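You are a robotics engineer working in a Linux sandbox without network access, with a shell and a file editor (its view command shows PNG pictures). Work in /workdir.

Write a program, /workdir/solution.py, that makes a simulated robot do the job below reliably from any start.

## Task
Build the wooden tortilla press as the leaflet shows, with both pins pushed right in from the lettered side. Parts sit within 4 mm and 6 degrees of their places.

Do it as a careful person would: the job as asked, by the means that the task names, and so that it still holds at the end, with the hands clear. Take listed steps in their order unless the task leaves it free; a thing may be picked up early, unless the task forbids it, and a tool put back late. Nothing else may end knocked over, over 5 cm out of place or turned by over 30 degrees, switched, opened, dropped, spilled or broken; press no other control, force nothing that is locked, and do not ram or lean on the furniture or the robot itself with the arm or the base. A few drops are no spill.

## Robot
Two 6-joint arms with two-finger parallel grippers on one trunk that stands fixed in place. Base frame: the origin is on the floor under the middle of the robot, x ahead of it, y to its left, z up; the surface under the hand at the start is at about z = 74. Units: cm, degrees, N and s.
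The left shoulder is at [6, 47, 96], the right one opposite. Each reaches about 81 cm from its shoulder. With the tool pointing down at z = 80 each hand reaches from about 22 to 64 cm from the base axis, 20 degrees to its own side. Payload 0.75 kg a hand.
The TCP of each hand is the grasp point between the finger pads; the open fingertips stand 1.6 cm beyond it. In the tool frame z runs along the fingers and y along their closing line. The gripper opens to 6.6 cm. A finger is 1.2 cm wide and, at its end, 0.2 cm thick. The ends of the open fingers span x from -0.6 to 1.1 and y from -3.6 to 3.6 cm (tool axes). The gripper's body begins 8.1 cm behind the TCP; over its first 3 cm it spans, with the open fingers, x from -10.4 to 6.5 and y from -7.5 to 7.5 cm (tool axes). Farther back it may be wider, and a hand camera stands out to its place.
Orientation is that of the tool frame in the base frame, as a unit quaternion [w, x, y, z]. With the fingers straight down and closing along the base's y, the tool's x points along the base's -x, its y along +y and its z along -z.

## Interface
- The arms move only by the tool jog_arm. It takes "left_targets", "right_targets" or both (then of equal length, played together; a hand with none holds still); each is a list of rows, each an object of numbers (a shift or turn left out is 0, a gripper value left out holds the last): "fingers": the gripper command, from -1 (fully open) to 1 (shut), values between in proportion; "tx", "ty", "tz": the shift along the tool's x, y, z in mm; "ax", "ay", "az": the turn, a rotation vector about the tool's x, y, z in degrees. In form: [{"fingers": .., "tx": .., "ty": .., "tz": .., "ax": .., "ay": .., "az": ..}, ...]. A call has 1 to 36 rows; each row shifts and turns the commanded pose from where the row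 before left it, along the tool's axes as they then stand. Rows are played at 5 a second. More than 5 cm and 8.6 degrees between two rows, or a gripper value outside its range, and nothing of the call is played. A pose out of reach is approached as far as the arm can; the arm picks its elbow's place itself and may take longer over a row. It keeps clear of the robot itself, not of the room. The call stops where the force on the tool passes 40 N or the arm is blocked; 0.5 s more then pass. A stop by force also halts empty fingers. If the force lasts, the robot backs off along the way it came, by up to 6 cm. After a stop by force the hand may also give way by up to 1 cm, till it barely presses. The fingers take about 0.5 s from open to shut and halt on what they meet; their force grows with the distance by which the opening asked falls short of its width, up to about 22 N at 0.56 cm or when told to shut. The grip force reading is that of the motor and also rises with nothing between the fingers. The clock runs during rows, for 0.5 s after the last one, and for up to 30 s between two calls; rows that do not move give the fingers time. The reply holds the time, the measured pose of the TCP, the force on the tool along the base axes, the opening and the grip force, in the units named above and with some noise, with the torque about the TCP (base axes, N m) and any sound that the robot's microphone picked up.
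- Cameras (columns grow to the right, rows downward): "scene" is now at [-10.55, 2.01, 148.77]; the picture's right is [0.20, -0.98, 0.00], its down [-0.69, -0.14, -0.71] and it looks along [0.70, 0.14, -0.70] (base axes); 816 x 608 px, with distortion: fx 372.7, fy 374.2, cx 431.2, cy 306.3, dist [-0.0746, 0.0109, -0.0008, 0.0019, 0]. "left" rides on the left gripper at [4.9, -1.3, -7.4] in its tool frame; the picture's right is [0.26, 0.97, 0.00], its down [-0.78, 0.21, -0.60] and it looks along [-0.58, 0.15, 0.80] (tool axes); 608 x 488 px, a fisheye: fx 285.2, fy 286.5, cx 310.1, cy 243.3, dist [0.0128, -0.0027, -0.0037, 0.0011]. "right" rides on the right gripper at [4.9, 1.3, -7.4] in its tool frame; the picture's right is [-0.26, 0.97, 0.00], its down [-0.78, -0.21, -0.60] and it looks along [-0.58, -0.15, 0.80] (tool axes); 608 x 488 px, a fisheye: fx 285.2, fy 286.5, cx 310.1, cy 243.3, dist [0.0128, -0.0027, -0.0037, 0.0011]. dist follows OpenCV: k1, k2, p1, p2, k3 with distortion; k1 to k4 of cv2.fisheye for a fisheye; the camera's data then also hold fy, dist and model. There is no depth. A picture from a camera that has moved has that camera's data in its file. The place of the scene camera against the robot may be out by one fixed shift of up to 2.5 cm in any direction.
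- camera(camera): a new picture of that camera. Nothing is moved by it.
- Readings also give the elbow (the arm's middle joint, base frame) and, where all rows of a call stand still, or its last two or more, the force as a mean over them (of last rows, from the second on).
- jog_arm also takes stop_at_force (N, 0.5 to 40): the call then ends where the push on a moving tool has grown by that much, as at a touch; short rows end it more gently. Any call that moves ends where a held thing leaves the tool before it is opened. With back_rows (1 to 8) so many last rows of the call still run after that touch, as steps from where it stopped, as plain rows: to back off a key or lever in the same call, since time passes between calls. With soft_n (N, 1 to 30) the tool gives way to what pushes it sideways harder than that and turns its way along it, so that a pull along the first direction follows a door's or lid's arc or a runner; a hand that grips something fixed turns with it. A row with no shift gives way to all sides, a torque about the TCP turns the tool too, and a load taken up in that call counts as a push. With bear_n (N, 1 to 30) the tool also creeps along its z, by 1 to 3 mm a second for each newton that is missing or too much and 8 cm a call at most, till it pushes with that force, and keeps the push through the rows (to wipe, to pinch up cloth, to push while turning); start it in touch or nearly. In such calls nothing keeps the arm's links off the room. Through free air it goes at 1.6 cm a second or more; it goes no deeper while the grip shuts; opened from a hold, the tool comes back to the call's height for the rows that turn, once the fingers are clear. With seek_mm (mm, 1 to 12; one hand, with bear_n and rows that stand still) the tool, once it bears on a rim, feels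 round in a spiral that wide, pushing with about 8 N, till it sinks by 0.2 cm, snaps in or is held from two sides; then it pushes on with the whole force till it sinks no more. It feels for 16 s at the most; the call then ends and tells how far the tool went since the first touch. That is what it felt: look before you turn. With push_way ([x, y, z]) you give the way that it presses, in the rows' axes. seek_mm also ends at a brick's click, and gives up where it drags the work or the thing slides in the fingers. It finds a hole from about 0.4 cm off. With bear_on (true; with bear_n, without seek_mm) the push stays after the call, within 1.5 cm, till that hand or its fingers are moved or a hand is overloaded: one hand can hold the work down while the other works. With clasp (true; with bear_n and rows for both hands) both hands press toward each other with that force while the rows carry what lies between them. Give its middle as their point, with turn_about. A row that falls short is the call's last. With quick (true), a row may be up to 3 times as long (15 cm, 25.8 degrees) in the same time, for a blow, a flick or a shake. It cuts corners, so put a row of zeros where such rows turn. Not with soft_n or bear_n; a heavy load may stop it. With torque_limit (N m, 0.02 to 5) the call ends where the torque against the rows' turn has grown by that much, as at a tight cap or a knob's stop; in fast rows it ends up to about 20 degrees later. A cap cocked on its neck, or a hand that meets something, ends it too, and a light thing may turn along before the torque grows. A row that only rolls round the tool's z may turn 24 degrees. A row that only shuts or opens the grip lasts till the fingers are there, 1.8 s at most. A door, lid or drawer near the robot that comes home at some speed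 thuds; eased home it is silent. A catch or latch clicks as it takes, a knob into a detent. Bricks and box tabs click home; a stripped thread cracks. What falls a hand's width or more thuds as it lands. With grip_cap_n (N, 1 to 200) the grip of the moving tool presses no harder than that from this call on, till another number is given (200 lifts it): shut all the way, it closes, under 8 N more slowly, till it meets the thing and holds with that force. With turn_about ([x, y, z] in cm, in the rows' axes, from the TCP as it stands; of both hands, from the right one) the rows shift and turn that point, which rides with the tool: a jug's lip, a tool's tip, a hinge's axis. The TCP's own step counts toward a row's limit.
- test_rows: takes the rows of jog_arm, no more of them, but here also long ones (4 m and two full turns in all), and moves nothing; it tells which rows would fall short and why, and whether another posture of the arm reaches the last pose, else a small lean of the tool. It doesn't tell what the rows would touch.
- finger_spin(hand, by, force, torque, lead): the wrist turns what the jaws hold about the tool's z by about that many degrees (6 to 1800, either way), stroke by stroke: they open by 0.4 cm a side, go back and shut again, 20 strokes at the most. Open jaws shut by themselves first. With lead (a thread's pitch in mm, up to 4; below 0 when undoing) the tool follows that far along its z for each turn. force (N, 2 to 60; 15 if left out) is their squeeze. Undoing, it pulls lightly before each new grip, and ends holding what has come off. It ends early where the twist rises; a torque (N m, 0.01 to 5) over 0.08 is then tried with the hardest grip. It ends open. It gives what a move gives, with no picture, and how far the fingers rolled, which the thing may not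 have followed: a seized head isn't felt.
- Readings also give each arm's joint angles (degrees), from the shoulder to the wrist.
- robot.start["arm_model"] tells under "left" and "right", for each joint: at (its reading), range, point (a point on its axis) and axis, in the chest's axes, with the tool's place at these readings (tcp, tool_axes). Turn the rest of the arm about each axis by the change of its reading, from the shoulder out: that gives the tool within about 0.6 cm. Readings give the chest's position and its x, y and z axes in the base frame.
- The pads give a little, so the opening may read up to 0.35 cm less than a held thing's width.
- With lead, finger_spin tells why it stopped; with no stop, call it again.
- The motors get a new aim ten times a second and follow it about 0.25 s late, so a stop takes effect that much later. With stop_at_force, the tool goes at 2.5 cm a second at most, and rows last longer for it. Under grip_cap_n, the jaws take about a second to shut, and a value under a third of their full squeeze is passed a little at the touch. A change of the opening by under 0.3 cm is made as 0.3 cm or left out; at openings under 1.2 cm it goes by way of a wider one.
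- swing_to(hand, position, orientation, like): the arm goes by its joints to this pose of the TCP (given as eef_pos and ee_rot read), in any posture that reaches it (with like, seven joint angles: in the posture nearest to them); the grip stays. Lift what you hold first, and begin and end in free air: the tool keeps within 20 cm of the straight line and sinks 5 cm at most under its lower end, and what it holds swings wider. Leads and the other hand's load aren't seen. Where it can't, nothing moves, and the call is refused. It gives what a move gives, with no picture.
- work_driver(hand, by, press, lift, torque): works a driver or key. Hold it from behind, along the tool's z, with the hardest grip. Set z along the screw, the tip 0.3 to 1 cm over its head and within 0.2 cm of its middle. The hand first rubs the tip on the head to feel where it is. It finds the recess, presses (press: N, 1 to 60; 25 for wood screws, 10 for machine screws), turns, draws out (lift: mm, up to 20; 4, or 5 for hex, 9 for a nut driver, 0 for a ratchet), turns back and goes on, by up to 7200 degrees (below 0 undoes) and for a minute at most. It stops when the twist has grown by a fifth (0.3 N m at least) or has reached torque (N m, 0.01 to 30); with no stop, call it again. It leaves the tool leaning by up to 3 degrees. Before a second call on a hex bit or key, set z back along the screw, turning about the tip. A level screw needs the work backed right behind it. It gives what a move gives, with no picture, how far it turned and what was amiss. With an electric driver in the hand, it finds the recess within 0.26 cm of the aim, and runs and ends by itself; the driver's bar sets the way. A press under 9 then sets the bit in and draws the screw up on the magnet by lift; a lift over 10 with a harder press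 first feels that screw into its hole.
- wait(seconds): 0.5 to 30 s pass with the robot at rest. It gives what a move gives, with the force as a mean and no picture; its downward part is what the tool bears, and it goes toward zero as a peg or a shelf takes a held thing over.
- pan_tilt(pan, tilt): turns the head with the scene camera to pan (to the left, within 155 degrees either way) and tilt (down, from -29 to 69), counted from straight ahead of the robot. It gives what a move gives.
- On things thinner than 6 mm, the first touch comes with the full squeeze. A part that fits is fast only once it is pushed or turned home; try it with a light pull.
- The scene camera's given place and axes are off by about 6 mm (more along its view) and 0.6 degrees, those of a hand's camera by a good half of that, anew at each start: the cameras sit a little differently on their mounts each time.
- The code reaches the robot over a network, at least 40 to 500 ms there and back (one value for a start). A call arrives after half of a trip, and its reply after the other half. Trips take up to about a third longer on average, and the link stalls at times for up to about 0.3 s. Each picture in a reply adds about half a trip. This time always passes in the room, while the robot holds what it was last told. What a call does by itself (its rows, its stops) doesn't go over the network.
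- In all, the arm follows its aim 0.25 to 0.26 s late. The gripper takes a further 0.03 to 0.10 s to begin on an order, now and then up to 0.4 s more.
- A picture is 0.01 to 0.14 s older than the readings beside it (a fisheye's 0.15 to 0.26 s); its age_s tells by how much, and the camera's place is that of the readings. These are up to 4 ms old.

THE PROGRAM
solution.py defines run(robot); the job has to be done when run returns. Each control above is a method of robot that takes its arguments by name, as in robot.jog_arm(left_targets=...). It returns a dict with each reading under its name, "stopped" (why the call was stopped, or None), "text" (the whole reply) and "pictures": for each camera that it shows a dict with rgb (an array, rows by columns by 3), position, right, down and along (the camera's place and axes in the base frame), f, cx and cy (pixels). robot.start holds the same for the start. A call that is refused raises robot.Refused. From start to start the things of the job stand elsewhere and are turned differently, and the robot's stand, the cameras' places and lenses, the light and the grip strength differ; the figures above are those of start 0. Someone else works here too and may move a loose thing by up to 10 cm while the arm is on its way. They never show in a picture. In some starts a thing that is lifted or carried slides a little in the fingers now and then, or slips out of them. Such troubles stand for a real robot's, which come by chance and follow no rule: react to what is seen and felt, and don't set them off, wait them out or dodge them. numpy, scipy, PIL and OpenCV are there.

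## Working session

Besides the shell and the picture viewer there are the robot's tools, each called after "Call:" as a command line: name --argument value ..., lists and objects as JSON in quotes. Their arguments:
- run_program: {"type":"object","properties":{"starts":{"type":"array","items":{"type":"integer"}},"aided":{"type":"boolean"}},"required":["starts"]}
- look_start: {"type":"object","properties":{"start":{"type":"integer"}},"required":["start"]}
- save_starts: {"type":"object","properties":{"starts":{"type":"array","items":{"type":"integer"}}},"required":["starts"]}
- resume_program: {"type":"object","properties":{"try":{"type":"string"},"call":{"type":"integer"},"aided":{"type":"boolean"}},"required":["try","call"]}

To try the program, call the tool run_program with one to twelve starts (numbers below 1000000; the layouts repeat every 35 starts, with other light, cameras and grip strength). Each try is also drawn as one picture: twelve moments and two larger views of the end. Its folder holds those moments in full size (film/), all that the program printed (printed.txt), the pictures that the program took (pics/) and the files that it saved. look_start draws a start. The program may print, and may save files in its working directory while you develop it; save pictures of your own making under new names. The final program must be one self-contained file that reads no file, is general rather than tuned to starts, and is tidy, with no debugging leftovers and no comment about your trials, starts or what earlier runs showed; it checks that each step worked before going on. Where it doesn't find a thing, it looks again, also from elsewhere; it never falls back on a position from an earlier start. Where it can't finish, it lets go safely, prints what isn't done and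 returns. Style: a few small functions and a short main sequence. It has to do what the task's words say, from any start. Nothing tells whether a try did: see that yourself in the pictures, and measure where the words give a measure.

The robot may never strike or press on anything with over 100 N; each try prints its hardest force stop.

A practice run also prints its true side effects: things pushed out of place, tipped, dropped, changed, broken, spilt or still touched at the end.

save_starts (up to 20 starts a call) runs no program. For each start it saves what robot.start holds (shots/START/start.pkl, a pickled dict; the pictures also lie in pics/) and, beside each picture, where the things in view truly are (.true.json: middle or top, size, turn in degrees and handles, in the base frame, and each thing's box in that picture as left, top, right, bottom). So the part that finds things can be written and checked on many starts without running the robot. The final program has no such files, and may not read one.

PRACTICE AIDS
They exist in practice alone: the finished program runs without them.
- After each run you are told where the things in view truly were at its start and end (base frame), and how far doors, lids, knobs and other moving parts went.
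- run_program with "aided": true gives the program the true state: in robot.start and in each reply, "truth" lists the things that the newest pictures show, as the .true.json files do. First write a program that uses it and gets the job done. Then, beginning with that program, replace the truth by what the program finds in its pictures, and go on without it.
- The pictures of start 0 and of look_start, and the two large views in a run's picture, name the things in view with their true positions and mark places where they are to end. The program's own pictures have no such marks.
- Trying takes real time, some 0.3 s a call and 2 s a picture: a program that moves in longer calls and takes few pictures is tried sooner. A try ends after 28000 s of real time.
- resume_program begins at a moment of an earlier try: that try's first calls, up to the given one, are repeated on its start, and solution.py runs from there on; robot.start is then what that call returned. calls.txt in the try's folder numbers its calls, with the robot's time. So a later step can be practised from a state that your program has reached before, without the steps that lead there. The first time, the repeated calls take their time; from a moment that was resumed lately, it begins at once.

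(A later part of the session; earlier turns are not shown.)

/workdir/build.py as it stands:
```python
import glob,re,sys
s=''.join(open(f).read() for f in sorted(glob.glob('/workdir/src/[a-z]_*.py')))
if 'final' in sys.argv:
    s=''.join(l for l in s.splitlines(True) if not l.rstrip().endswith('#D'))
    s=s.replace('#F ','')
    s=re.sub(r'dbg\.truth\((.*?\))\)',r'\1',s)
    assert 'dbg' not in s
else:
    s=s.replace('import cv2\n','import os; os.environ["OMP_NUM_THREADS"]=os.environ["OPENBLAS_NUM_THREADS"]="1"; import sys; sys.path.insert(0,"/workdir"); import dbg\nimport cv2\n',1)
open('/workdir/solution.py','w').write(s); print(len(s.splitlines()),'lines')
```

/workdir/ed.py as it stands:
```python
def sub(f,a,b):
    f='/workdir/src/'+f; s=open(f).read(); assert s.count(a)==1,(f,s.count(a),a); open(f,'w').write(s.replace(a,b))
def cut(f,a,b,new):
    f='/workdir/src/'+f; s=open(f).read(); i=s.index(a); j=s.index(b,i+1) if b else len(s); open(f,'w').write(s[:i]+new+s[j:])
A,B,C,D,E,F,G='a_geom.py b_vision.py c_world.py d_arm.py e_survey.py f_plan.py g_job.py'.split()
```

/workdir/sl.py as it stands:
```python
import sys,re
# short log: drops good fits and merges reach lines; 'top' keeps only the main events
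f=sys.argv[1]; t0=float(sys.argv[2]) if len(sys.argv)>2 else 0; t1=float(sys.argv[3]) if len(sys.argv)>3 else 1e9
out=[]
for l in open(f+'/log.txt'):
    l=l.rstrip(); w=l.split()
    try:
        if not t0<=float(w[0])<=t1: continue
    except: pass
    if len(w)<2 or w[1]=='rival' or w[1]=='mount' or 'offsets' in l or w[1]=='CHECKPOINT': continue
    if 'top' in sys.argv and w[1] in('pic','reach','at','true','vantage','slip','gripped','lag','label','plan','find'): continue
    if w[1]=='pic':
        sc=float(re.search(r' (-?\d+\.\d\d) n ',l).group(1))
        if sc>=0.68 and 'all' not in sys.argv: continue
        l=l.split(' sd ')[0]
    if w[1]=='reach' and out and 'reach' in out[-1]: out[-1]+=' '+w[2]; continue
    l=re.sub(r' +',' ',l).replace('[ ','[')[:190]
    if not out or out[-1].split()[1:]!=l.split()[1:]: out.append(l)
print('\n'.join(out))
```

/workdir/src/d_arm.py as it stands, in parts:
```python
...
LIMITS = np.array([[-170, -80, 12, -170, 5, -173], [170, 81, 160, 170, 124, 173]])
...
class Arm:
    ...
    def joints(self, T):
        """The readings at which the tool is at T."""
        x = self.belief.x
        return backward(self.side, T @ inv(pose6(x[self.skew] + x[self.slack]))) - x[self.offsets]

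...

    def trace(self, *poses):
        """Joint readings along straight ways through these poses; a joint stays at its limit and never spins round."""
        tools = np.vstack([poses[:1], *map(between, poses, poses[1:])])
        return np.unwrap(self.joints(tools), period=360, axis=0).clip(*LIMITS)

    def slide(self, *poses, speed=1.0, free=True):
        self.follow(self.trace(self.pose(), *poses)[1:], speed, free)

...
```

```bash
cd /workdir && python3 sl.py runs/032_start117 700 1000 all | cut -c1-260 | grep -v "^ *[0-9.]* *pic" | grep -v reach | head -100
```

```text
 702.6 at tap [0.11 -0.32 0.32] F [14. 0. -4.]
 705.6 at tap [0.09 -0.37 0.35] F [12. 2. -4.]
 714.3 plan lever here 8.40 best 1.07
 714.3 onward 2.18
 714.3 drag lever right [-4.38 0. 1.86 -31.26 0. 177.27] [66.28 -38.42 75.09] [56.28 -42.42 120.09] 6
 734.8 gripped lever 3.84 3.90
 740.5 slip [0.06 0.05 -0.16 -0.07 0.31 -0.01] [0.45 -0.02 -0. -0. 0. 0.4 ]
 743.7 slip [0.08 0.06 -0.17 0.05 0.16 0.04] [0.43 -0.08 -0. -0. 0. 0.4 ]
 745.3 slip [0.07 0.06 -0.16 0.19 0.2 0.09] [0.22 0.08 -0. -0. 0. 0.31]
 750.1 dragged [-0.25 0.13 -0. -0. 0. -0.04]
 754.3 plan lever here 1.05 best 1.05
 754.3 choose lever 1.05 right [56.23 -42.7 74. ] [2.25 0. 1.8 0. 30. 0. ] [0.7 0. 9.8 0. 30. 0. ]
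 773.8 gripped lever 3.84 3.90
 791.7 vantage left [22.86 4.25 95.43 -6.54 -49.71 -14.03]
 798.6 true le -1.63 -0.26 14.40 (e 0.04 0.20 0.08) y1 t1 | ta 9.82 3.26 6.20 (e 0.06 -0.18 0.07) y0 t0 | ta 9.87 -3.07 6.20 (e -0.02 -0.03 0.08) y0 t0
 798.6 at [-0.1 0.01 5.18] [0.2 -0. 0.3] base [41.99 7.65 -84.74] [0.07 -0.08] [0.05 0.06] F [1. 2. 2.]
 804.5 true le -1.62 -0.16 13.30 (e 0.06 0.14 0.05) y0 t1 | ta 9.82 3.26 6.20 (e 0.06 -0.18 0.07) y0 t0 | ta 9.87 -3.07 6.20 (e -0.02 -0.03 0.09) y0 t0
 804.5 at [-0.06 0.03 4.05] [0.2 -0. 0.2] base [41.95 7.71 -84.68] [0.06 -0.08] [0.04 0.07] F [1. 1. -6.]
 807.4 true le -1.61 -0.06 12.70 (e 0.04 0.17 0.02) y0 t1 | ta 9.82 3.26 6.20 (e 0.06 -0.16 0.07) y0 t0 | ta 9.87 -3.07 6.20 (e -0.01 0.03 0.09) y0 t0
 807.4 at [-0.09 0.1 3.37] [0.3 0.3 0.2] base [41.95 7.75 -84.7 ] [0.06 -0.05] [0.06 0.15] F [1. 2. 2.]
 810.7 true le -1.61 -0.06 11.80 (e 0.05 0.22 0.06) y0 t1 | ta 9.82 3.26 6.20 (e 0.06 -0.15 0.07) y0 t0 | ta 9.87 -3.07 6.20 (e -0.01 0.04 0.08) y0 t0
 810.7 at [-0.08 0.1 2.52] [0.3 0.2 -0. ] base [41.96 7.79 -84.65] [0.07 -0.04] [0.06 0.16] F [1. 1. 2.]
 813.7 true le -1.61 -0.06 11.30 (e -0.01 0.15 -0.04) y0 t1 | ta 9.82 3.26 6.20 (e 0.05 -0.14 0.06) y0 t0 | ta 9.87 -3.07 6.20 (e -0.02 0.02 0.08) y0 t0
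 813.7 at [-0.13 0.02 1.89] [0.2 0.4 -0.1] base [41.97 7.82 -84.56] [0.06 -0.03] [0.06 0.14] F [1. 1. 2.]
 816.8 true le -1.51 -0.07 10.10 (e 0.03 0.16 -0.02) y0 t1 | ta 9.82 3.26 6.20 (e 0.02 -0.20 0.05) y0 t0 | ta 9.87 -3.07 6.20 (e -0.02 0.01 0.08) y0 t0
 816.8 at [0.03 0.05 0.83] [-0.2 -0.3 -0.2] base [41.98 7.84 -84.57] [0.02 -0.12] [0.06 0.13] F [-3. -4. -0.]
 819.7 true le -1.70 0.05 9.40 (e 0.11 0.14 0.01) y0 t1 | ta 9.82 3.26 6.20 (e 0.01 -0.19 0.05) y0 t0 | ta 9.87 -3.07 6.20 (e 0.01 0.04 0.09) y0 t0
 819.7 at [-0.09 0.17 0.11] [0. -0. -0.] base [41.98 7.85 -84.64] [0.01 -0.1 ] [0.08 0.14] F [1. 1. 2.]
 825.5 SEATED lever [-0.1 0.19 0. ] [-0. -0. -0.3] base [41.99 7.87 -84.58]
 825.5 true le -1.70 0.05 9.30 (e 0.05 0.14 0.00) y0 t0 | ta 9.82 3.26 6.20 (e 0.06 -0.05 0.03) y0 t0 | ta 9.87 -3.07 6.20 (e -0.01 0.00 0.09) y0 t0
 838.5 choose pin 2 0.50 right [41.03 -20.2 76.2 ] [-0.7 0. 0.7 0. -0. 0. ] [9.8 -4.95 10. 0. -0. 90. ]
 854.4 gripped pin 2.06 2.20
 861.3 vantage left [37.95 12.99 91.7 -32.6 -42.48 -69.9 ]
 867.1 true pi 9.93 -11.51 9.20 (e -0.07 -0.02 0.15) y1 t90 | ta 9.87 -3.07 6.20 (e -0.03 -0.04 0.10) y0 t0 | le -1.70 0.05 9.30 (e 0.06 0.12 0.00) y0 t0 | ta 9.82 3.26 6.20 (e 0.06 -0.08 0.
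 867.1 at [0.06 -11. 0.06] [0.1 -0. 0.3] base [41.99 7.85 -84.78] [0.04 0.03] [-0.09 0.09] [0.08 0.04] F [0. 1. 3.]
 872.4 true pi 9.75 -10.19 9.40 (e -0.06 -0.15 0.11) y0 t91 | ta 9.87 -3.07 6.20 (e -0.03 -0.06 0.09) y0 t0 | le -1.70 0.05 9.30 (e 0.06 0.11 0.01) y0 t0 | ta 9.82 3.26 6.20 (e 0.06 -0.09 0.
 872.4 at [-0.1 -9.78 0.27] [-0.1 -0.7 0.1] base [42.08 7.73 -84.85] [0.04 0. ] [-0.09 0.07] [0.08 0.03] F [3. 3. -1.]
 876.3 true pi 9.85 -10.20 9.20 (e -0.00 -0.12 0.16) y0 t90 | ta 9.87 -3.07 6.20 (e -0.03 -0.07 0.09) y0 t0 | le -1.70 0.05 9.30 (e 0.05 0.10 0.01) y0 t0 | ta 9.82 3.26 6.20 (e 0.06 -0.09 0.
 876.3 at [0.1 -9.74 0.07] [-0.2 -0.1 -0.2] base [42.12 7.66 -84.91] [0.03 -0.01] [-0.1 0.06] [0.08 0.03] F [3. 5. -4.]
 880.3 true pi 9.85 -10.20 9.10 (e -0.07 -0.16 0.17) y0 t90 | ta 9.87 -3.07 6.20 (e -0.04 -0.07 0.10) y0 t0 | le -1.70 0.05 9.30 (e 0.05 0.09 0.01) y0 t0 | ta 9.82 3.26 6.20 (e 0.06 -0.09 0.
 880.3 at [0.02 -9.78 -0.02] [-0.1 -0. -0. ] base [42.16 7.62 -84.95] [0.03 -0.02] [-0.1 0.06] [0.08 0.03] F [0. 1. 2.]
 883.1 true pi 9.75 -9.08 9.10 (e 0.01 -0.17 0.13) y0 t92 | ta 9.79 -2.86 6.30 (e 0.10 -0.07 0.01) y0 t2 | le -1.69 0.15 9.30 (e -0.08 0.06 0.02) y1 t0 | ta 9.83 3.36 6.30 (e 0.13 0.01 -0.04
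 883.1 at [0.07 -8.97 0.04] [-0.3 -1.1 -0.5] base [42.2 7.52 -84.85] [0.08 0.3 ] [-0.22 0.34] [0.16 0.31] F [-6. -10. 1.]
 883.1 CAUGHT pin 2 8.30
 885.5 true pi 9.87 -9.90 9.40 (e 0.00 -0.18 0.12) y0 t92 | ta 9.87 -3.07 6.20 (e 0.00 -0.06 0.11) y0 t0 | le -1.69 0.15 9.30 (e -0.13 0.06 0.02) y1 t0 | ta 9.83 3.36 6.30 (e 0.16 0.07 -0.03
 885.5 at [0.23 -9.67 0.34] [-0.4 -1.2 -0.5] base [42.21 7.47 -85.07] [0.07 0.02] [-0.27 0.36] [0.19 0.39] F [6. 10. -2.]
 890.9 true pi 9.78 -9.89 9.30 (e 0.04 -0.20 0.13) y0 t90 | ta 9.87 -3.07 6.20 (e 0.01 -0.05 0.12) y0 t0 | le -1.69 0.15 9.30 (e -0.15 0.05 0.03) y1 t0 | ta 9.83 3.36 6.30 (e 0.12 0.08 -0.02
 890.9 at [0.17 -9.67 0.13] [-0.2 -0. -0.5] base [42.23 7.44 -85.07] [0.07 0. ] [-0.29 0.36] [0.15 0.39] F [6. 10. -3.]
 892.9 true pi 9.66 -10.08 9.20 (e 0.08 -0.12 0.14) y0 t90 | ta 9.87 -3.07 6.20 (e -0.00 -0.05 0.12) y0 t0 | le -1.69 0.15 9.30 (e -0.15 0.05 0.04) y1 t0 | ta 9.83 3.36 6.30 (e 0.11 0.08 -0.
 892.9 at [0.08 -9.78 0.02] [-0.1 0.2 -0.2] base [42.23 7.44 -85.06] [0.06 -0. ] [-0.3 0.35] [0.14 0.39] F [0. 2. 2.]
 895.7 true pi 9.75 -8.98 9.20 (e 0.12 -0.17 0.05) y0 t91 | ta 9.79 -2.86 6.30 (e 0.11 -0.04 0.04) y0 t2 | le -1.69 0.15 9.30 (e -0.18 0.07 0.03) y1 t0 | ta 9.83 3.36 6.30 (e 0.13 0.09 -0.01
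 895.7 at [0.25 -8.92 0.04] [-0.2 -0.9 -0.6] base [42.25 7.41 -84.98] [0.09 0.34] [-0.32 0.38] [0.17 0.4 ] F [-6. -9. 0.]
 895.7 CAUGHT pin 2 8.30
 898.1 true pi 9.78 -9.79 9.40 (e 0.11 -0.11 0.10) y0 t91 | ta 9.87 -3.07 6.20 (e 0.04 -0.05 0.12) y0 t0 | le -1.79 0.16 9.30 (e -0.09 0.06 0.04) y1 t0 | ta 9.83 3.36 6.30 (e 0.14 0.11 -0.00
 898.1 at [0.26 -9.5 0.3 ] [-0.4 -1. -0.6] base [42.25 7.39 -85.01] [0.11 0.03] [-0.34 0.37] [0.17 0.42] F [5. 10. -3.]
 903.6 true pi 9.58 -9.87 9.40 (e 0.11 -0.16 0.07) y1 t91 | ta 9.87 -3.07 6.20 (e 0.02 -0.06 0.13) y0 t0 | le -1.79 0.16 9.30 (e -0.09 0.06 0.04) y1 t0 | ta 9.83 3.36 6.30 (e 0.12 0.11 0.01)
 903.6 at [0.03 -9.62 0.17] [-0.2 0. -0.2] base [42.24 7.41 -85.01] [0.08 0.01] [-0.34 0.36] [0.14 0.42] F [5. 8. -3.]
 908.8 true pi 9.77 -9.99 9.20 (e 0.08 -0.17 0.09) y1 t90 | ta 9.87 -3.07 6.20 (e 0.00 -0.06 0.13) y0 t0 | le -1.79 0.16 9.30 (e -0.10 0.05 0.05) y1 t0 | ta 9.83 3.36 6.30 (e 0.11 0.11 0.01)
 908.8 at [0.22 -9.74 -0.02] [-0.2 0.1 -0.4] base [42.25 7.42 -85. ] [0.07 0.01] [-0.35 0.36] [0.13 0.42] F [1. 1. -6.]
 911.8 true pi 9.56 -10.07 9.20 (e 0.09 -0.11 0.11) y1 t91 | ta 9.87 -3.07 6.20 (e -0.01 -0.06 0.14) y0 t0 | le -1.79 0.16 9.30 (e -0.10 0.05 0.06) y1 t0 | ta 9.83 3.36 6.30 (e 0.09 0.11 0.0
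 911.8 at [0.02 -9.76 0.01] [-0.2 0. -0.2] base [42.25 7.41 -85.02] [0.05 0. ] [-0.35 0.36] [0.11 0.41] F [-4. -9. 0.]
 914.6 true pi 9.01 -9.42 9.10 (e 0.20 -0.20 0.01) y2 t91 | ta 9.79 -2.86 6.30 (e 0.09 -0.01 0.05) y0 t3 | le -1.79 0.16 9.30 (e -0.12 0.08 0.05) y1 t0 | ta 9.74 3.46 6.30 (e 0.17 0.05 0.01)
 914.6 at [-0.45 -9.44 -0.21] [-0.6 0.3 0.1] base [42.27 7.4 -85.03] [0.06 0.39] [-0.37 0.45] [0.11 0.49] F [-9. -10. 3.]
 914.6 CAUGHT pin 2 8.30
 917.2 true pi 9.32 -10.45 9.20 (e 0.31 -0.14 0.08) y1 t91 | ta 9.87 -3.07 6.20 (e 0.04 -0.05 0.14) y0 t0 | le -1.79 0.16 9.30 (e 0.00 0.05 0.05) y1 t0 | ta 9.74 3.46 6.30 (e 0.20 0.04 0.01)
 917.2 at [-0.06 -10.2 0. ] [-0.3 -0.2 -0.3] base [42.27 7.52 -85.2 ] [0.1 0.01] [-0.24 0.42] [0.13 0.47] F [6. 10. -3.]
 919.8 true pi 9.40 -9.56 9.50 (e 0.26 -0.17 -0.02) y2 t91 | ta 9.79 -2.86 6.30 (e 0.13 -0.09 0.04) y0 t2 | le -1.79 0.16 9.30 (e -0.06 0.06 0.04) y1 t0 | ta 9.74 3.46 6.30 (e 0.18 0.04 0.01
 919.8 at [-0.04 -9.46 0.18] [-0. -0. 0.1] base [42.27 7.45 -85.11] [0.1 0.26] [-0.3 0.41] [0.11 0.47] F [-5. -8. 0.]
 922.3 true pi 9.21 -9.44 9.30 (e 0.21 -0.05 0.05) y1 t91 | ta 9.79 -2.86 6.30 (e 0.09 0.00 0.05) y0 t3 | le -1.79 0.16 9.30 (e -0.08 0.08 0.04) y1 t0 | ta 9.74 3.46 6.30 (e 0.18 0.06 0.00) 
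 922.3 at [-0.21 -9.33 0.09] [-0.6 -0.4 -0.3] base [42.28 7.44 -85.14] [0.06 0.41] [-0.32 0.46] [0.12 0.49] F [-8. -10. 1.]
 922.3 CAUGHT pin 2 8.30
 925.0 true pi 9.64 -10.28 9.50 (e 0.17 -0.11 0.01) y1 t91 | ta 9.87 -3.07 6.20 (e -0.02 -0.04 0.13) y0 t0 | le -1.79 0.16 9.30 (e -0.08 0.07 0.04) y1 t0 | ta 9.74 3.46 6.30 (e 0.16 0.05 0.0
 925.0 at [0.2 -10.01 0.25] [-1. -0.4 -0.5] base [42.27 7.44 -85.1 ] [0.04 0.03] [-0.33 0.43] [0.09 0.48] F [5. 11. -3.]
 930.3 true pi 9.45 -10.16 9.40 (e 0.27 -0.10 0.02) y2 t91 | ta 9.87 -3.07 6.20 (e -0.05 -0.04 0.14) y0 t0 | le -1.79 0.16 9.30 (e -0.08 0.07 0.05) y1 t0 | ta 9.74 3.46 6.30 (e 0.13 0.05 0.0
 930.3 at [0.13 -9.88 0.11] [-0.2 0.1 -0.5] base [42.27 7.45 -85.08] [0.01 0.02] [-0.33 0.42] [0.07 0.48] F [-4. -7. -1.]
 935.5 true pi 9.45 -10.16 9.30 (e 0.20 -0.13 0.02) y2 t91 | ta 9.87 -3.07 6.20 (e -0.07 -0.04 0.15) y0 t0 | le -1.79 0.16 9.30 (e -0.09 0.07 0.05) y1 t0 | ta 9.74 3.46 6.30 (e 0.10 0.04 0.0
 935.5 at [0.05 -9.91 0.01] [-0.3 0.1 -0.3] base [42.27 7.46 -85.08] [-0.02 0.01] [-0.33 0.42] [0.04 0.47] F [4. 6. -2.]
 938.6 true pi 9.11 -9.43 8.90 (e 0.31 -0.09 -0.04) y3 t91 | ta 9.79 -2.86 6.30 (e 0.02 0.01 0.06) y0 t3 | le -1.79 0.16 9.30 (e -0.10 0.09 0.05) y1 t0 | ta 9.74 3.46 6.30 (e 0.12 0.05 0.01)
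 938.6 at [-0.19 -9.37 -0.5 ] [-0.5 0.7 -0.1] base [42.27 7.44 -85.09] [-0.01 0.41] [-0.34 0.48] [0.05 0.49] F [-8. -11. 1.]
 938.6 CAUGHT pin 2 8.30
 941.3 true pi 9.33 -10.35 9.10 (e 0.32 -0.13 0.04) y3 t91 | ta 9.87 -3.07 6.20 (e -0.08 -0.04 0.14) y0 t0 | le -1.79 0.16 9.30 (e -0.08 0.09 0.05) y1 t0 | ta 9.74 3.46 6.30 (e 0.11 0.05 0.0
 941.3 at [0.07 -10.12 -0.2 ] [-0.9 0.4 -0.4] base [42.26 7.45 -85.06] [-0.02 0.02] [-0.33 0.45] [0.05 0.49] F [6. 10. -3.]
 944.4 true pi 9.35 -10.15 9.30 (e 0.31 -0.10 -0.01) y3 t92 | ta 9.87 -3.07 6.20 (e -0.09 -0.04 0.15) y0 t0 | le -1.79 0.16 9.30 (e -0.08 0.09 0.05) y1 t0 | ta 9.74 3.46 6.30 (e 0.10 0.05 0.
 944.4 at [0.06 -9.88 0. ] [-0.1 -0.1 -0.2] base [42.25 7.47 -85.06] [-0.03 0.02] [-0.33 0.44] [0.04 0.48] F [6. 9. -3.]
 947.4 true pi 9.51 -9.46 9.20 (e 0.32 -0.05 -0.06) y2 t93 | ta 9.80 -2.76 6.30 (e -0.01 -0.08 0.05) y0 t3 | le -1.79 0.16 9.30 (e -0.09 0.11 0.05) y1 t0 | ta 9.74 3.46 6.30 (e 0.11 0.06 0.0
 947.4 at [0.27 -9.37 -0.06] [-0.7 -1. -0.6] base [42.27 7.46 -85.06] [-0.03 0.42] [-0.34 0.49] [0.05 0.49] F [-9. -11. 0.]
 947.4 CAUGHT pin 2 8.30
 950.1 true pi 9.74 -10.29 9.40 (e 0.31 -0.10 0.01) y2 t93 | ta 9.87 -3.07 6.20 (e -0.09 -0.03 0.14) y0 t0 | le -1.79 0.16 9.30 (e -0.08 0.10 0.04) y1 t0 | ta 9.74 3.46 6.30 (e 0.10 0.05 0.0
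 950.1 at [0.52 -10.03 0.26] [-0.9 -1.5 -1. ] base [42.26 7.47 -85.03] [-0.03 0.02] [-0.32 0.45] [0.04 0.48] F [6. 8. -2.]
 955.7 true pi 9.45 -10.16 9.40 (e 0.35 -0.13 -0.01) y3 t92 | ta 9.87 -3.07 6.20 (e -0.09 -0.02 0.15) y0 t0 | le -1.79 0.16 9.30 (e -0.08 0.10 0.05) y1 t0 | ta 9.74 3.46 6.30 (e 0.09 0.05 0.
 955.7 at [0.19 -9.93 0.09] [-0.5 -0.1 -0.2] base [42.24 7.49 -85.06] [-0.03 0.03] [-0.32 0.45] [0.03 0.49] F [-0. 0. -2.]
 960.9 true pi 9.25 -10.14 9.50 (e 0.38 -0.06 0.01) y3 t92 | ta 9.87 -3.07 6.20 (e -0.10 -0.02 0.15) y0 t0 | le -1.79 0.16 9.30 (e -0.07 0.10 0.05) y1 t0 | ta 9.74 3.46 6.30 (e 0.08 0.05 0.0
 960.9 at [0.05 -9.84 0.23] [0. -0.2 -0.5] base [42.23 7.51 -85.08] [-0.04 0.03] [-0.32 0.45] [0.02 0.49] F [4. 7. -3.]
 963.9 true pi 9.26 -10.05 9.30 (e 0.36 -0.11 -0.01) y4 t92 | ta 9.87 -3.07 6.20 (e -0.10 -0.01 0.15) y0 t0 | le -1.79 0.16 9.30 (e -0.08 0.10 0.05) y1 t0 | ta 9.74 3.46 6.30 (e 0.08 0.05 0.
 963.9 at [0.03 -9.8 -0.03] [0. 0.2 -0.2] base [42.23 7.5 -85.07] [-0.04 0.03] [-0.32 0.45] [0.01 0.49] F [-2. -4. 2.]
 966.9 true pi 8.45 -9.54 9.20 (e 0.61 -0.00 -0.04) y3 t93 | ta 9.75 -2.93 6.30 (e 0.05 0.13 0.05) y-1 t3 | le -1.78 0.29 9.30 (e -0.09 -0.01 0.05) y0 t0 | ta 9.80 3.29 6.30 (e 0.04 0.22 0.0
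 966.9 at [-0.53 -9.41 -0.09] [-0.5 -0.4 -0.4] base [42.25 7.51 -85.05] [-0.02 0.44] [-0.32 0.5 ] [0.03 0.49] F [-9. -10. 1.]
 966.9 CAUGHT pin 2 8.30
 969.5 true pi 8.87 -10.28 9.30 (e 0.58 0.06 -0.02) y3 t93 | ta 9.81 -3.24 6.20 (e 0.00 0.18 0.13) y-1 t0 | le -1.78 0.29 9.30 (e -0.06 -0.02 0.04) y0 t0 | ta 9.80 3.29 6.30 (e 0.02 0.22 0.0
 969.5 at [-0.14 -9.91 0.07] [-0.7 -0.8 -0.6] base [42.23 7.53 -85.16] [0. 0.08] [-0.3 0.48] [0.01 0.49] F [6. 8. -4.]
```

```bash
cd /workdir && python3 - <<'E'
from ed import *
cut(D,'    def trace(self, *poses):','    def slide(','''    def trace(self, *poses):
        """Joint readings along straight ways through these poses; out of reach, the hand falls short but stays level."""
        q = np.unwrap(self.joints(np.vstack([poses[:1], *map(between, poses, poses[1:])])), period=360, axis=0)
        return (q + np.outer((LIMITS[0, 2] - q[:, 2]).clip(0), [0, -0.5, 1, 0, -0.5, 0])).clip(*LIMITS)

''')
sub(D,'"""Joint readings along straight ways through these poses; out of reach, the hand falls short but stays level."""','"""Joint readings along straight ways through these poses; out of reach, the hand only falls short."""')
E
python3 build.py; python3 sl.py runs/032_start118 540 680 top | cut -c1-200 | head -30;  python3 sl.py runs/032_start125 715 800 top | cut -c1-200 | head -30; python3 sl.py runs/032_start121 260 380 top | cut -c1-200 | head -30
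```

```text
1903 lines
 557.4 STOPPED stopped in row 7 (left hand): the held thing left the tool; the commanded pose is now the measured one [-0.9, 1.3, -0.3]
 557.4 TROUBLE the left arm was stopped: stopped in row 7 (left hand): the held thing left the tool; the commanded pose is now the measured one
 568.6 choose plate 1.39 left [53.49 31.78 74. ] [-1.05 0. 4.1 -46.59 0. 173.87] [-1.05 0. 6.9 -46.59 0. 173.87]
 653.4 CAUGHT plate 2.50
 662.3 edge in -1
 732.5 STOPPED stopped in row 7 (right hand): the held thing left the tool; the commanded pose is now the measured one [-2.5, 0.2, 0.8]
 732.5 TROUBLE the right arm was stopped: stopped in row 7 (right hand): the held thing left the tool; the commanded pose is now the measured one
 740.7 choose lever 1.99 right [47.95 -34.64 74. ] [2.25 0. 1.8 0. 30. 0. ] [0.7 0. 9.8 0. 30. 0. ]
 799.8 SEATED lever [0.08 0.01 -0. ] [-0. -0. 0.1] base [41.73 8.09 -77.57]
 273.1 STOPPED stopped in row 7 (right hand): the held thing left the tool; the commanded pose is now the measured one [-1.1, -2.1, -0.3]
 273.1 TROUBLE the right arm was stopped: stopped in row 7 (right hand): the held thing left the tool; the commanded pose is now the measured one
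 282.1 choose tall post 1 0.05 right [49.79 -11.88 74. ] [-0.39 0. 9.07 15.69 -0. 179.32] [9.41 3.15 10.27 15.69 -0. 179.32]
 329.5 SEATED tall post 1 [0.01 0.05 -0.01] [0.1 -0.4 -0.1] base [41.47 4.28 -82.32]
 335.1 hop tall post left 2.90 4.22 [58.1 1.38] [34.1 -18.62] [0.26 0. 8.69 0. 50. 0. ]
```

Call:
run_program --starts '[127,128,129,130,131,132,133,134,135,136,137,138]' --aided true

```text
start 127: the program ran to its end; ended at 953 s after 579 calls; force stops 0; side effects: none; picture: runs/033_start127/film.png
truly, at the start (base frame, cm): wooden press base middle [45.1, 8.9, 75.4], turned 177.0 degrees; short wooden post middle [51.8, 23.3, 77.6], turned -25.0 degrees; short wooden post middle [30.8, 26.2, 77.6], turned -128.0 degrees; tall wooden post middle [47.5, -7.6, 79.0], turned -142.0 degrees; tall wooden post middle [59.9, -18.2, 79.0], turned 179.0 degrees; wooden press plate middle [62.1, 38.5, 76.6], turned -157.0 degrees; wooden press lever middle [58.6, -39.6, 75.3], turned -2.0 degrees; wooden pin middle [50.7, -22.8, 76.2], turned -97.0 degrees; wooden pin middle [49.9, -29.2, 76.2], turned -97.0 degrees; pin rest middle [50.4, -26.1, 75.0], turned -97.0 degrees
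truly, at the end (base frame, cm): wooden press base middle [41.8, 2.9, 75.4], turned -95.0 degrees; short wooden post middle [39.6, 13.0, 78.8], turned -95.0 degrees; short wooden post middle [45.9, 12.4, 78.9], turned 84.0 degrees; tall wooden post middle [44.2, -7.2, 80.3], turned 85.0 degrees; tall wooden post middle [37.8, -6.6, 80.2], turned -95.0 degrees; wooden press plate middle [42.0, 4.7, 79.4], turned -96.0 degrees; wooden press lever middle [42.0, 4.5, 83.3], turned -94.0 degrees; wooden pin middle [40.3, -6.8, 83.3], turned -95.0 degrees; wooden pin middle [42.1, 12.8, 80.5], turned -95.0 degrees; husk tamale middle [38.0, -83.8, 76.8], turned -90.0 degrees
The press is built.

start 128: the program ran to its end; ended at 1065 s after 644 calls; force stops 0; side effects: none; picture: runs/033_start128/film.png
truly, at the start (base frame, cm): wooden press base middle [54.3, -3.2, 75.4], turned -89.0 degrees; short wooden post middle [40.4, 16.5, 77.6], turned 15.0 degrees; short wooden post middle [30.3, 34.9, 77.6], turned -78.0 degrees; tall wooden post middle [35.9, -3.8, 79.0], turned 135.0 degrees; tall wooden post middle [33.1, 3.7, 79.0], turned 38.0 degrees; wooden press plate middle [46.6, 35.8, 76.6], turned -24.0 degrees; wooden press lever middle [60.5, -36.9, 75.3], turned -85.0 degrees; wooden pin middle [37.5, -22.0, 76.2], turned -54.0 degrees; wooden pin middle [41.3, -27.1, 76.2], turned -54.0 degrees; pin rest middle [39.5, -24.5, 75.0], turned -54.0 degrees
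truly, at the end (base frame, cm): wooden press base middle [40.5, 3.0, 75.4], turned -86.0 degrees; short wooden post middle [42.9, 13.0, 78.8], turned 94.0 degrees; short wooden post middle [36.6, 12.5, 78.8], turned -86.0 degrees; tall wooden post middle [38.1, -7.1, 80.2], turned 94.0 degrees; tall wooden post middle [44.5, -6.6, 80.3], turned 95.0 degrees; wooden press plate middle [40.3, 4.7, 79.4], turned -87.0 degrees; wooden press lever middle [40.4, 4.5, 83.3], turned -85.0 degrees; wooden pin middle [39.2, 12.7, 80.4], turned -86.0 degrees; wooden pin middle [40.7, -6.9, 83.2], turned -85.0 degrees; pin rest middle [39.5, -24.5, 75.0], turned -53.0 degrees; husk tamale middle [38.0, -88.8, 76.8], turned -90.0 degrees
The press is built.

start 129: the program ran to its end; ended at 1177 s after 657 calls; force stops 0; side effects: none; picture: runs/033_start129/film.png
truly, at the start (base frame, cm): wooden press base middle [41.0, -3.5, 75.4], turned 86.0 degrees; short wooden post middle [52.1, 17.9, 77.6], turned 156.0 degrees; short wooden post middle [60.3, 10.2, 77.6], turned -166.0 degrees; tall wooden post middle [49.9, -38.2, 79.0], turned 176.0 degrees; tall wooden post middle [58.9, -7.4, 79.0], turned -50.0 degrees; wooden press plate middle [51.4, 34.5, 76.6], turned -134.0 degrees; wooden press lever middle [71.8, -26.7, 75.3], turned -60.0 degrees; wooden pin middle [50.1, -22.4, 76.2], turned -79.0 degrees; wooden pin middle [51.3, -28.7, 76.2], turned -79.0 degrees; pin rest middle [50.9, -25.6, 75.0], turned -79.0 degrees
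truly, at the end (base frame, cm): wooden press base middle [40.4, 3.0, 75.4], turned -85.0 degrees; short wooden post middle [42.7, 13.0, 78.8], turned 95.0 degrees; short wooden post middle [36.4, 12.5, 78.8], turned -85.0 degrees; tall wooden post middle [44.5, -6.5, 80.3], turned -85.0 degrees; tall wooden post middle [38.1, -7.1, 80.2], turned -85.0 degrees; wooden press plate middle [40.2, 4.7, 79.4], turned -86.0 degrees; wooden press lever middle [40.2, 4.5, 83.3], turned -83.0 degrees; wooden pin middle [40.6, -6.9, 83.3], turned -85.0 degrees; wooden pin middle [39.0, 12.7, 80.4], turned -85.0 degrees; husk tamale middle [43.0, -83.8, 76.8], turned -90.0 degrees
the base is not where it was
The press is built.

start 130: the program ran to its end; ended at 1583 s after 824 calls; force stops 0; side effects: none; picture: runs/033_start130/film.png
truly, at the start (base frame, cm): wooden press base middle [46.1, -6.6, 75.4], turned 123.0 degrees; short wooden post middle [40.4, 39.1, 77.6], turned 165.0 degrees; short wooden post middle [39.9, 17.8, 77.6], turned -4.0 degrees; tall wooden post middle [64.0, -6.1, 79.0], turned 130.0 degrees; tall wooden post middle [43.2, -42.6, 79.0], turned -64.0 degrees; wooden press plate middle [56.6, 23.3, 76.6], turned 43.0 degrees; wooden press lever middle [68.5, -32.1, 75.3], turned 111.0 degrees; wooden pin middle [48.6, -27.9, 76.2], turned -83.0 degrees; wooden pin middle [49.4, -34.3, 76.2], turned -83.0 degrees; pin rest middle [49.1, -31.2, 75.0], turned -83.0 degrees
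truly, at the end (base frame, cm): wooden press base middle [44.1, 3.0, 75.4], turned -79.0 degrees; short wooden post middle [39.2, 12.1, 78.8], turned 101.0 degrees; short wooden post middle [45.3, 13.3, 78.8], turned -79.0 degrees; tall wooden post middle [42.9, -7.3, 80.2], turned -79.0 degrees; tall wooden post middle [49.3, -6.0, 80.3], turned 101.0 degrees; wooden press plate middle [43.8, 4.7, 79.4], turned -79.0 degrees; wooden press lever middle [43.8, 4.5, 83.3], turned -77.0 degrees; wooden pin middle [45.4, -6.8, 83.3], turned -79.0 degrees; wooden pin middle [41.6, 12.5, 80.4], turned -79.0 degrees; pin rest middle [49.1, -31.2, 75.0], turned -83.0 degrees
the plate is not where it was
the right arm was stopped: stopped in row 7 (right hand): the held thing left the tool; the commanded pose is now the measured one
The press is built.

start 131: the program ran to its end; ended at 1200 s after 694 calls; force stops 1, the hardest at 50 N; side effects: none; picture: runs/033_start131/film.png
truly, at the start (base frame, cm): wooden press base middle [46.4, -4.8, 75.4], turned 179.0 degrees; short wooden post middle [32.2, 17.7, 77.6], turned -167.0 degrees; short wooden post middle [35.9, 29.2, 77.6], turned -5.0 degrees; tall wooden post middle [29.4, -9.5, 79.0], turned 180.0 degrees; tall wooden post middle [39.4, -23.3, 79.0], turned -105.0 degrees; wooden press plate middle [50.8, 19.9, 76.6], turned -99.0 degrees; wooden press lever middle [69.1, -36.0, 75.3], turned -35.0 degrees; wooden pin middle [45.4, -31.2, 76.2], turned -99.0 degrees; wooden pin middle [44.5, -37.6, 76.2], turned -99.0 degrees; pin rest middle [45.1, -34.5, 75.0], turned -99.0 degrees
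truly, at the end (base frame, cm): wooden press base middle [40.6, 1.0, 75.4], turned -91.0 degrees; short wooden post middle [37.8, 10.9, 78.8], turned 89.0 degrees; short wooden post middle [44.0, 10.7, 78.8], turned -91.0 degrees; tall wooden post middle [43.7, -9.0, 80.3], turned 89.0 degrees; tall wooden post middle [37.2, -8.7, 80.2], turned 89.0 degrees; wooden press plate middle [40.7, 2.6, 79.4], turned -91.0 degrees; wooden press lever middle [40.9, 2.6, 83.3], turned -91.0 degrees; wooden pin middle [40.3, 10.8, 80.4], turned -92.0 degrees; wooden pin middle [39.7, -8.8, 83.3], turned -92.0 degrees; pin rest middle [45.1, -34.5, 75.0], turned -99.0 degrees; husk tamale middle [38.0, -88.8, 76.8], turned -90.0 degrees
the tall post is not in the hand as it should be
the right arm was stopped: stopped in row 6 (right hand): the force on the tool passed its limit at 50 N (the readings are from after the stop); the commanded pose is now the measured one
The press is built.

start 132: the program ran to its end; ended at 1023 s after 586 calls; force stops 0; side effects: none; picture: runs/033_start132/film.png
truly, at the start (base frame, cm): wooden press base middle [51.8, 8.6, 75.4], turned 80.0 degrees; short wooden post middle [42.5, 27.3, 77.6], turned -144.0 degrees; short wooden post middle [63.6, 26.2, 77.6], turned -158.0 degrees; tall wooden post middle [43.3, -16.6, 79.0], turned 45.0 degrees; tall wooden post middle [34.9, 11.2, 79.0], turned 145.0 degrees; wooden press plate middle [47.9, 46.9, 76.6], turned 93.0 degrees; wooden press lever middle [47.4, -25.5, 75.3], turned -4.0 degrees; wooden pin middle [53.0, -9.7, 76.2], turned -91.0 degrees; wooden pin middle [52.9, -16.1, 76.2], turned -91.0 degrees; pin rest middle [53.1, -13.0, 75.0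], turned -91.0 degrees
truly, at the end (base frame, cm): wooden press base middle [40.1, 6.5, 75.4], turned -84.0 degrees; short wooden post middle [42.3, 16.6, 78.8], turned 96.0 degrees; short wooden post middle [36.0, 16.0, 78.8], turned 96.0 degrees; tall wooden post middle [44.5, -2.9, 80.3], turned 96.0 degrees; tall wooden post middle [38.0, -3.6, 80.2], turned -84.0 degrees; wooden press plate middle [40.1, 8.3, 79.4], turned -84.0 degrees; wooden press lever middle [40.1, 8.0, 83.3], turned -83.0 degrees; wooden pin middle [40.5, -3.3, 83.3], turned -85.0 degrees; wooden pin middle [38.6, 16.3, 80.4], turned -84.0 degrees; husk tamale middle [43.0, -73.8, 76.8], turned -90.0 degrees; husk tamale middle [43.0, -81.6, 76.8], turned -90.0 degrees
the lever is not where it was
The press is built.

start 133: the program ran to its end; ended at 1113 s after 674 calls; force stops 0; side effects: none; picture: runs/033_start133/film.png
truly, at the start (base frame, cm): wooden press base middle [52.3, 17.0, 75.4], turned -87.0 degrees; short wooden post middle [31.8, 52.6, 77.6], turned -128.0 degrees; short wooden post middle [43.2, 34.5, 77.6], turned -48.0 degrees; tall wooden post middle [44.5, -19.4, 79.0], turned 129.0 degrees; tall wooden post middle [54.7, -1.3, 79.0], turned -24.0 degrees; wooden press plate middle [48.4, 54.7, 76.6], turned 169.0 degrees; wooden press lever middle [61.9, -20.5, 75.3], turned -88.0 degrees; wooden pin middle [37.3, -2.1, 76.2], turned -104.0 degrees; wooden pin middle [35.7, -8.3, 76.2], turned -104.0 degrees; pin rest middle [36.6, -5.4, 75.0], turned -104.0 degrees
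truly, at the end (base frame, cm): wooden press base middle [40.8, 19.2, 75.4], turned -103.0 degrees; short wooden post middle [46.1, 28.0, 78.8], turned -103.0 degrees; short wooden post middle [39.9, 29.4, 78.8], turned -103.0 degrees; tall wooden post middle [41.8, 8.8, 80.3], turned 77.0 degrees; tall wooden post middle [35.5, 10.2, 80.2], turned 77.0 degrees; wooden press plate middle [41.2, 20.7, 79.4], turned -103.0 degrees; wooden press lever middle [41.1, 20.6, 83.3], turned -101.0 degrees; wooden pin middle [42.4, 28.9, 80.4], turned -103.0 degrees; wooden pin middle [38.0, 9.6, 83.3], turned -103.0 degrees; husk tamale middle [38.0, -68.8, 76.8], turned -90.0 degrees; husk tamale middle [38.0, -76.6, 76.8], turned -90.0 degrees; husk tamale middle [52.8, -72.7, 76.8], turned -90.0 degrees; husk tamale middle [38.0, -84.4, 76.8], turned -90.0 degrees; tamale board middle [45.5, -80.5, 74.6], turned -90.0 degrees; husk tamale middle [52.8, -80.5, 76.8], turned -90.0 degrees
the base is not where it was
The press is built.

start 134: the program ran to its end; ended at 1107 s after 655 calls; force stops 0; side effects: none; picture: runs/033_start134/film.png
truly, at the start (base frame, cm): wooden press base middle [49.2, -8.9, 75.4], turned -101.0 degrees; short wooden post middle [30.4, 27.4, 77.6], turned 99.0 degrees; short wooden post middle [38.1, 12.4, 77.6], turned -123.0 degrees; tall wooden post middle [32.0, -5.3, 79.0], turned 46.0 degrees; tall wooden post middle [34.7, -35.4, 79.0], turned 11.0 degrees; wooden press plate middle [59.5, 31.5, 76.6], turned -176.0 degrees; wooden press lever middle [70.9, -34.1, 75.3], turned 173.0 degrees; wooden pin middle [45.9, -30.2, 76.2], turned -84.0 degrees; wooden pin middle [46.6, -36.6, 76.2],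 turned -84.0 degrees; pin rest middle [46.4, -33.4, 75.0], turned -84.0 degrees
truly, at the end (base frame, cm): wooden press base middle [41.3, 3.0, 75.4], turned -87.0 degrees; short wooden post middle [37.6, 12.6, 78.8], turned -87.0 degrees; short wooden post middle [43.9, 13.0, 78.9], turned -87.0 degrees; tall wooden post middle [38.7, -7.0, 80.2], turned -87.0 degrees; tall wooden post middle [45.1, -6.6, 80.3], turned 93.0 degrees; wooden press plate middle [41.3, 4.7, 79.4], turned -87.0 degrees; wooden press lever middle [41.1, 4.5, 83.3], turned -85.0 degrees; wooden pin middle [40.2, 12.7, 80.4], turned -87.0 degrees; wooden pin middle [41.2, -6.9, 83.3], turned -86.0 degrees; pin rest middle [46.4, -33.4, 75.0], turned -83.0 degrees; husk tamale middle [38.0, -88.8, 76.8], turned -90.0 degrees
the right arm was stopped: stopped in row 7 (right hand): the held thing left the tool; the commanded pose is now the measured one
The press is built.

start 135: the program ran to its end; ended at 876 s after 533 calls; force stops 0; side effects: none; picture: runs/033_start135/film.png
truly, at the start (base frame, cm): wooden press base middle [45.4, 16.5, 75.4], turned -135.0 degrees; short wooden post middle [27.0, 32.1, 77.6], turned -117.0 degrees; short wooden post middle [39.6, 39.9, 77.6], turned 57.0 degrees; tall wooden post middle [39.6, -8.5, 79.0], turned -58.0 degrees; tall wooden post middle [31.0, -16.3, 79.0], turned -88.0 degrees; wooden press plate middle [41.5, 55.9, 76.6], turned -88.0 degrees; wooden press lever middle [52.8, -29.8, 75.3], turned -179.0 degrees; wooden pin middle [50.1, -14.0, 76.2], turned -101.0 degrees; wooden pin middle [48.9, -20.2, 76.2], turned -101.0 degrees; pin rest middle [49.6, -17.2, 75.0], turned -101.0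 degrees
truly, at the end (base frame, cm): wooden press base middle [40.0, 6.5, 75.4], turned -89.0 degrees; short wooden post middle [36.8, 16.2, 78.8], turned 91.0 degrees; short wooden post middle [43.1, 16.3, 78.9], turned -90.0 degrees; tall wooden post middle [43.4, -3.3, 80.3], turned 91.0 degrees; tall wooden post middle [36.9, -3.4, 80.2], turned 91.0 degrees; wooden press plate middle [40.1, 8.2, 79.4], turned -90.0 degrees; wooden press lever middle [39.8, 8.0, 83.3], turned -87.0 degrees; wooden pin middle [39.5, -3.4, 83.3], turned -90.0 degrees; wooden pin middle [39.3, 16.3, 80.5], turned -89.0 degrees; husk tamale middle [33.0, -73.8, 76.8], turned -90.0 degrees; husk tamale middle [33.0, -81.6, 76.8], turned -90.0 degrees; husk tamale middle [47.8, -77.7, 76.8], turned -90.0 degrees; tamale board middle [40.5, -85.5, 74.6], turned -90.0 degrees; husk tamale middle [33.0, -89.4, 76.8], turned -90.0 degrees
The press is built.

start 136: the program ran to its end; ended at 1131 s after 622 calls; force stops 0; side effects: none; picture: runs/033_start136/film.png
truly, at the start (base frame, cm): wooden press base middle [44.8, 4.1, 75.4], turned 89.0 degrees; short wooden post middle [31.1, 8.3, 77.6], turned 123.0 degrees; short wooden post middle [34.9, 24.5, 77.6], turned -3.0 degrees; tall wooden post middle [35.7, -13.8, 79.0], turned 50.0 degrees; tall wooden post middle [40.3, -35.9, 79.0], turned 44.0 degrees; wooden press plate middle [54.9, 32.6, 76.6], turned -26.0 degrees; wooden press lever middle [59.9, -9.3, 75.3], turned 93.0 degrees; wooden pin middle [47.1, -17.9, 76.2], turned -125.0 degrees; wooden pin middle [43.4, -23.1, 76.2], turned -125.0 degrees; pin rest middle [45.3, -20.7, 75.0], turned -125.0 degrees
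truly, at the end (base frame, cm): wooden press base middle [41.1, 6.1, 75.4], turned -77.0 degrees; short wooden post middle [35.9, 15.2, 78.8], turned 102.0 degrees; short wooden post middle [42.0, 16.5, 78.8], turned 102.0 degrees; tall wooden post middle [46.5, -2.7, 80.3], turned 103.0 degrees; tall wooden post middle [40.2, -4.1, 80.2], turned 103.0 degrees; wooden press plate middle [40.7, 7.9, 79.4], turned -78.0 degrees; wooden press lever middle [40.7, 7.6, 83.3], turned -75.0 degrees; wooden pin middle [42.7, -3.6, 83.3], turned -77.0 degrees; wooden pin middle [38.3, 15.7, 80.4], turned -78.0 degrees; husk tamale middle [38.0, -78.8, 76.8], turned -90.0 degrees; husk tamale middle [38.0, -86.6, 76.8], turned -90.0 degrees
The press is built.

start 137: the program ran to its end; ended at 1160 s after 645 calls; force stops 0; side effects: none; picture: runs/033_start137/film.png
truly, at the start (base frame, cm): wooden press base middle [48.6, 1.3, 75.4], turned -94.0 degrees; short wooden post middle [64.4, 7.1, 77.6], turned 145.0 degrees; short wooden post middle [33.6, 11.4, 77.6], turned 159.0 degrees; tall wooden post middle [40.4, -36.2, 79.0], turned 49.0 degrees; tall wooden post middle [31.6, 5.7, 79.0], turned 85.0 degrees; wooden press plate middle [51.0, 28.4, 76.6], turned 166.0 degrees; wooden press lever middle [54.3, -42.9, 75.3], turned -178.0 degrees; wooden pin middle [36.1, -21.6, 76.2], turned -88.0 degrees; wooden pin middle [36.4, -28.0, 76.2], turned -88.0 degrees; pin rest middle [36.4, -24.9, 75.0], turned -88.0 degrees; tortilla press leaflet middle [79.6, -8.8, 87.3], turned -86.0 degrees
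truly, at the end (base frame, cm): wooden press base middle [42.9, 2.1, 75.4], turned -80.0 degrees; short wooden post middle [38.0, 11.3, 78.8], turned -80.0 degrees; short wooden post middle [44.3, 12.3, 78.9], turned 100.0 degrees; tall wooden post middle [41.5, -8.2, 80.2], turned 100.0 degrees; tall wooden post middle [47.9, -7.0, 80.3], turned 100.0 degrees; wooden press plate middle [42.6, 3.9, 79.4], turned -80.0 degrees; wooden press lever middle [42.4, 3.5, 83.3], turned -77.0 degrees; wooden pin middle [44.0, -7.7, 83.3], turned -79.0 degrees; wooden pin middle [40.5, 11.8, 80.4], turned -81.0 degrees; husk tamale middle [38.0, -83.8, 76.8], turned -90.0 degrees; pin rest middle [36.4, -24.9, 75.0], turned -88.0 degrees
The press is built.

start 138: the program ran to its end; ended at 1060 s after 703 calls; force stops 0; side effects: none; picture: runs/033_start138/film.png
truly, at the start (base frame, cm): wooden press base middle [51.0, 4.8, 75.4], turned 143.0 degrees; short wooden post middle [28.6, 17.5, 77.6], turned 27.0 degrees; short wooden post middle [31.1, 26.5, 77.6], turned 12.0 degrees; tall wooden post middle [32.3, -22.7, 79.0], turned 87.0 degrees; tall wooden post middle [31.7, -2.5, 79.0], turned 43.0 degrees; wooden press plate middle [56.8, 36.7, 76.6], turned -121.0 degrees; wooden press lever middle [59.0, -23.7, 75.3], turned -88.0 degrees; wooden pin middle [45.7, -14.7, 76.2], turned -103.0 degrees; wooden pin middle [44.3, -20.9, 76.2], turned -103.0 degrees; pin rest middle [45.1, -17.9, 75.0], turned -103.0 degrees
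truly, at the end (base frame, cm): wooden press base middle [39.2, 6.9, 75.4], turned -98.0 degrees; short wooden post middle [43.8, 16.2, 78.9], turned 81.0 degrees; short wooden post middle [37.6, 17.1, 78.8], turned -98.0 degrees; tall wooden post middle [34.7, -2.3, 80.2], turned -98.0 degrees; tall wooden post middle [41.1, -3.2, 80.3], turned -98.0 degrees; wooden press plate middle [39.5, 8.6, 79.4], turned -99.0 degrees; wooden press lever middle [39.4, 8.5, 83.3], turned -97.0 degrees; wooden pin middle [40.1, 16.7, 80.4], turned -98.0 degrees; wooden pin middle [37.2, -2.6, 83.3], turned -98.0 degrees; husk tamale middle [38.0, -83.8, 76.8], turned -90.0 degrees
pin 2 does not go in
The press is built.
```

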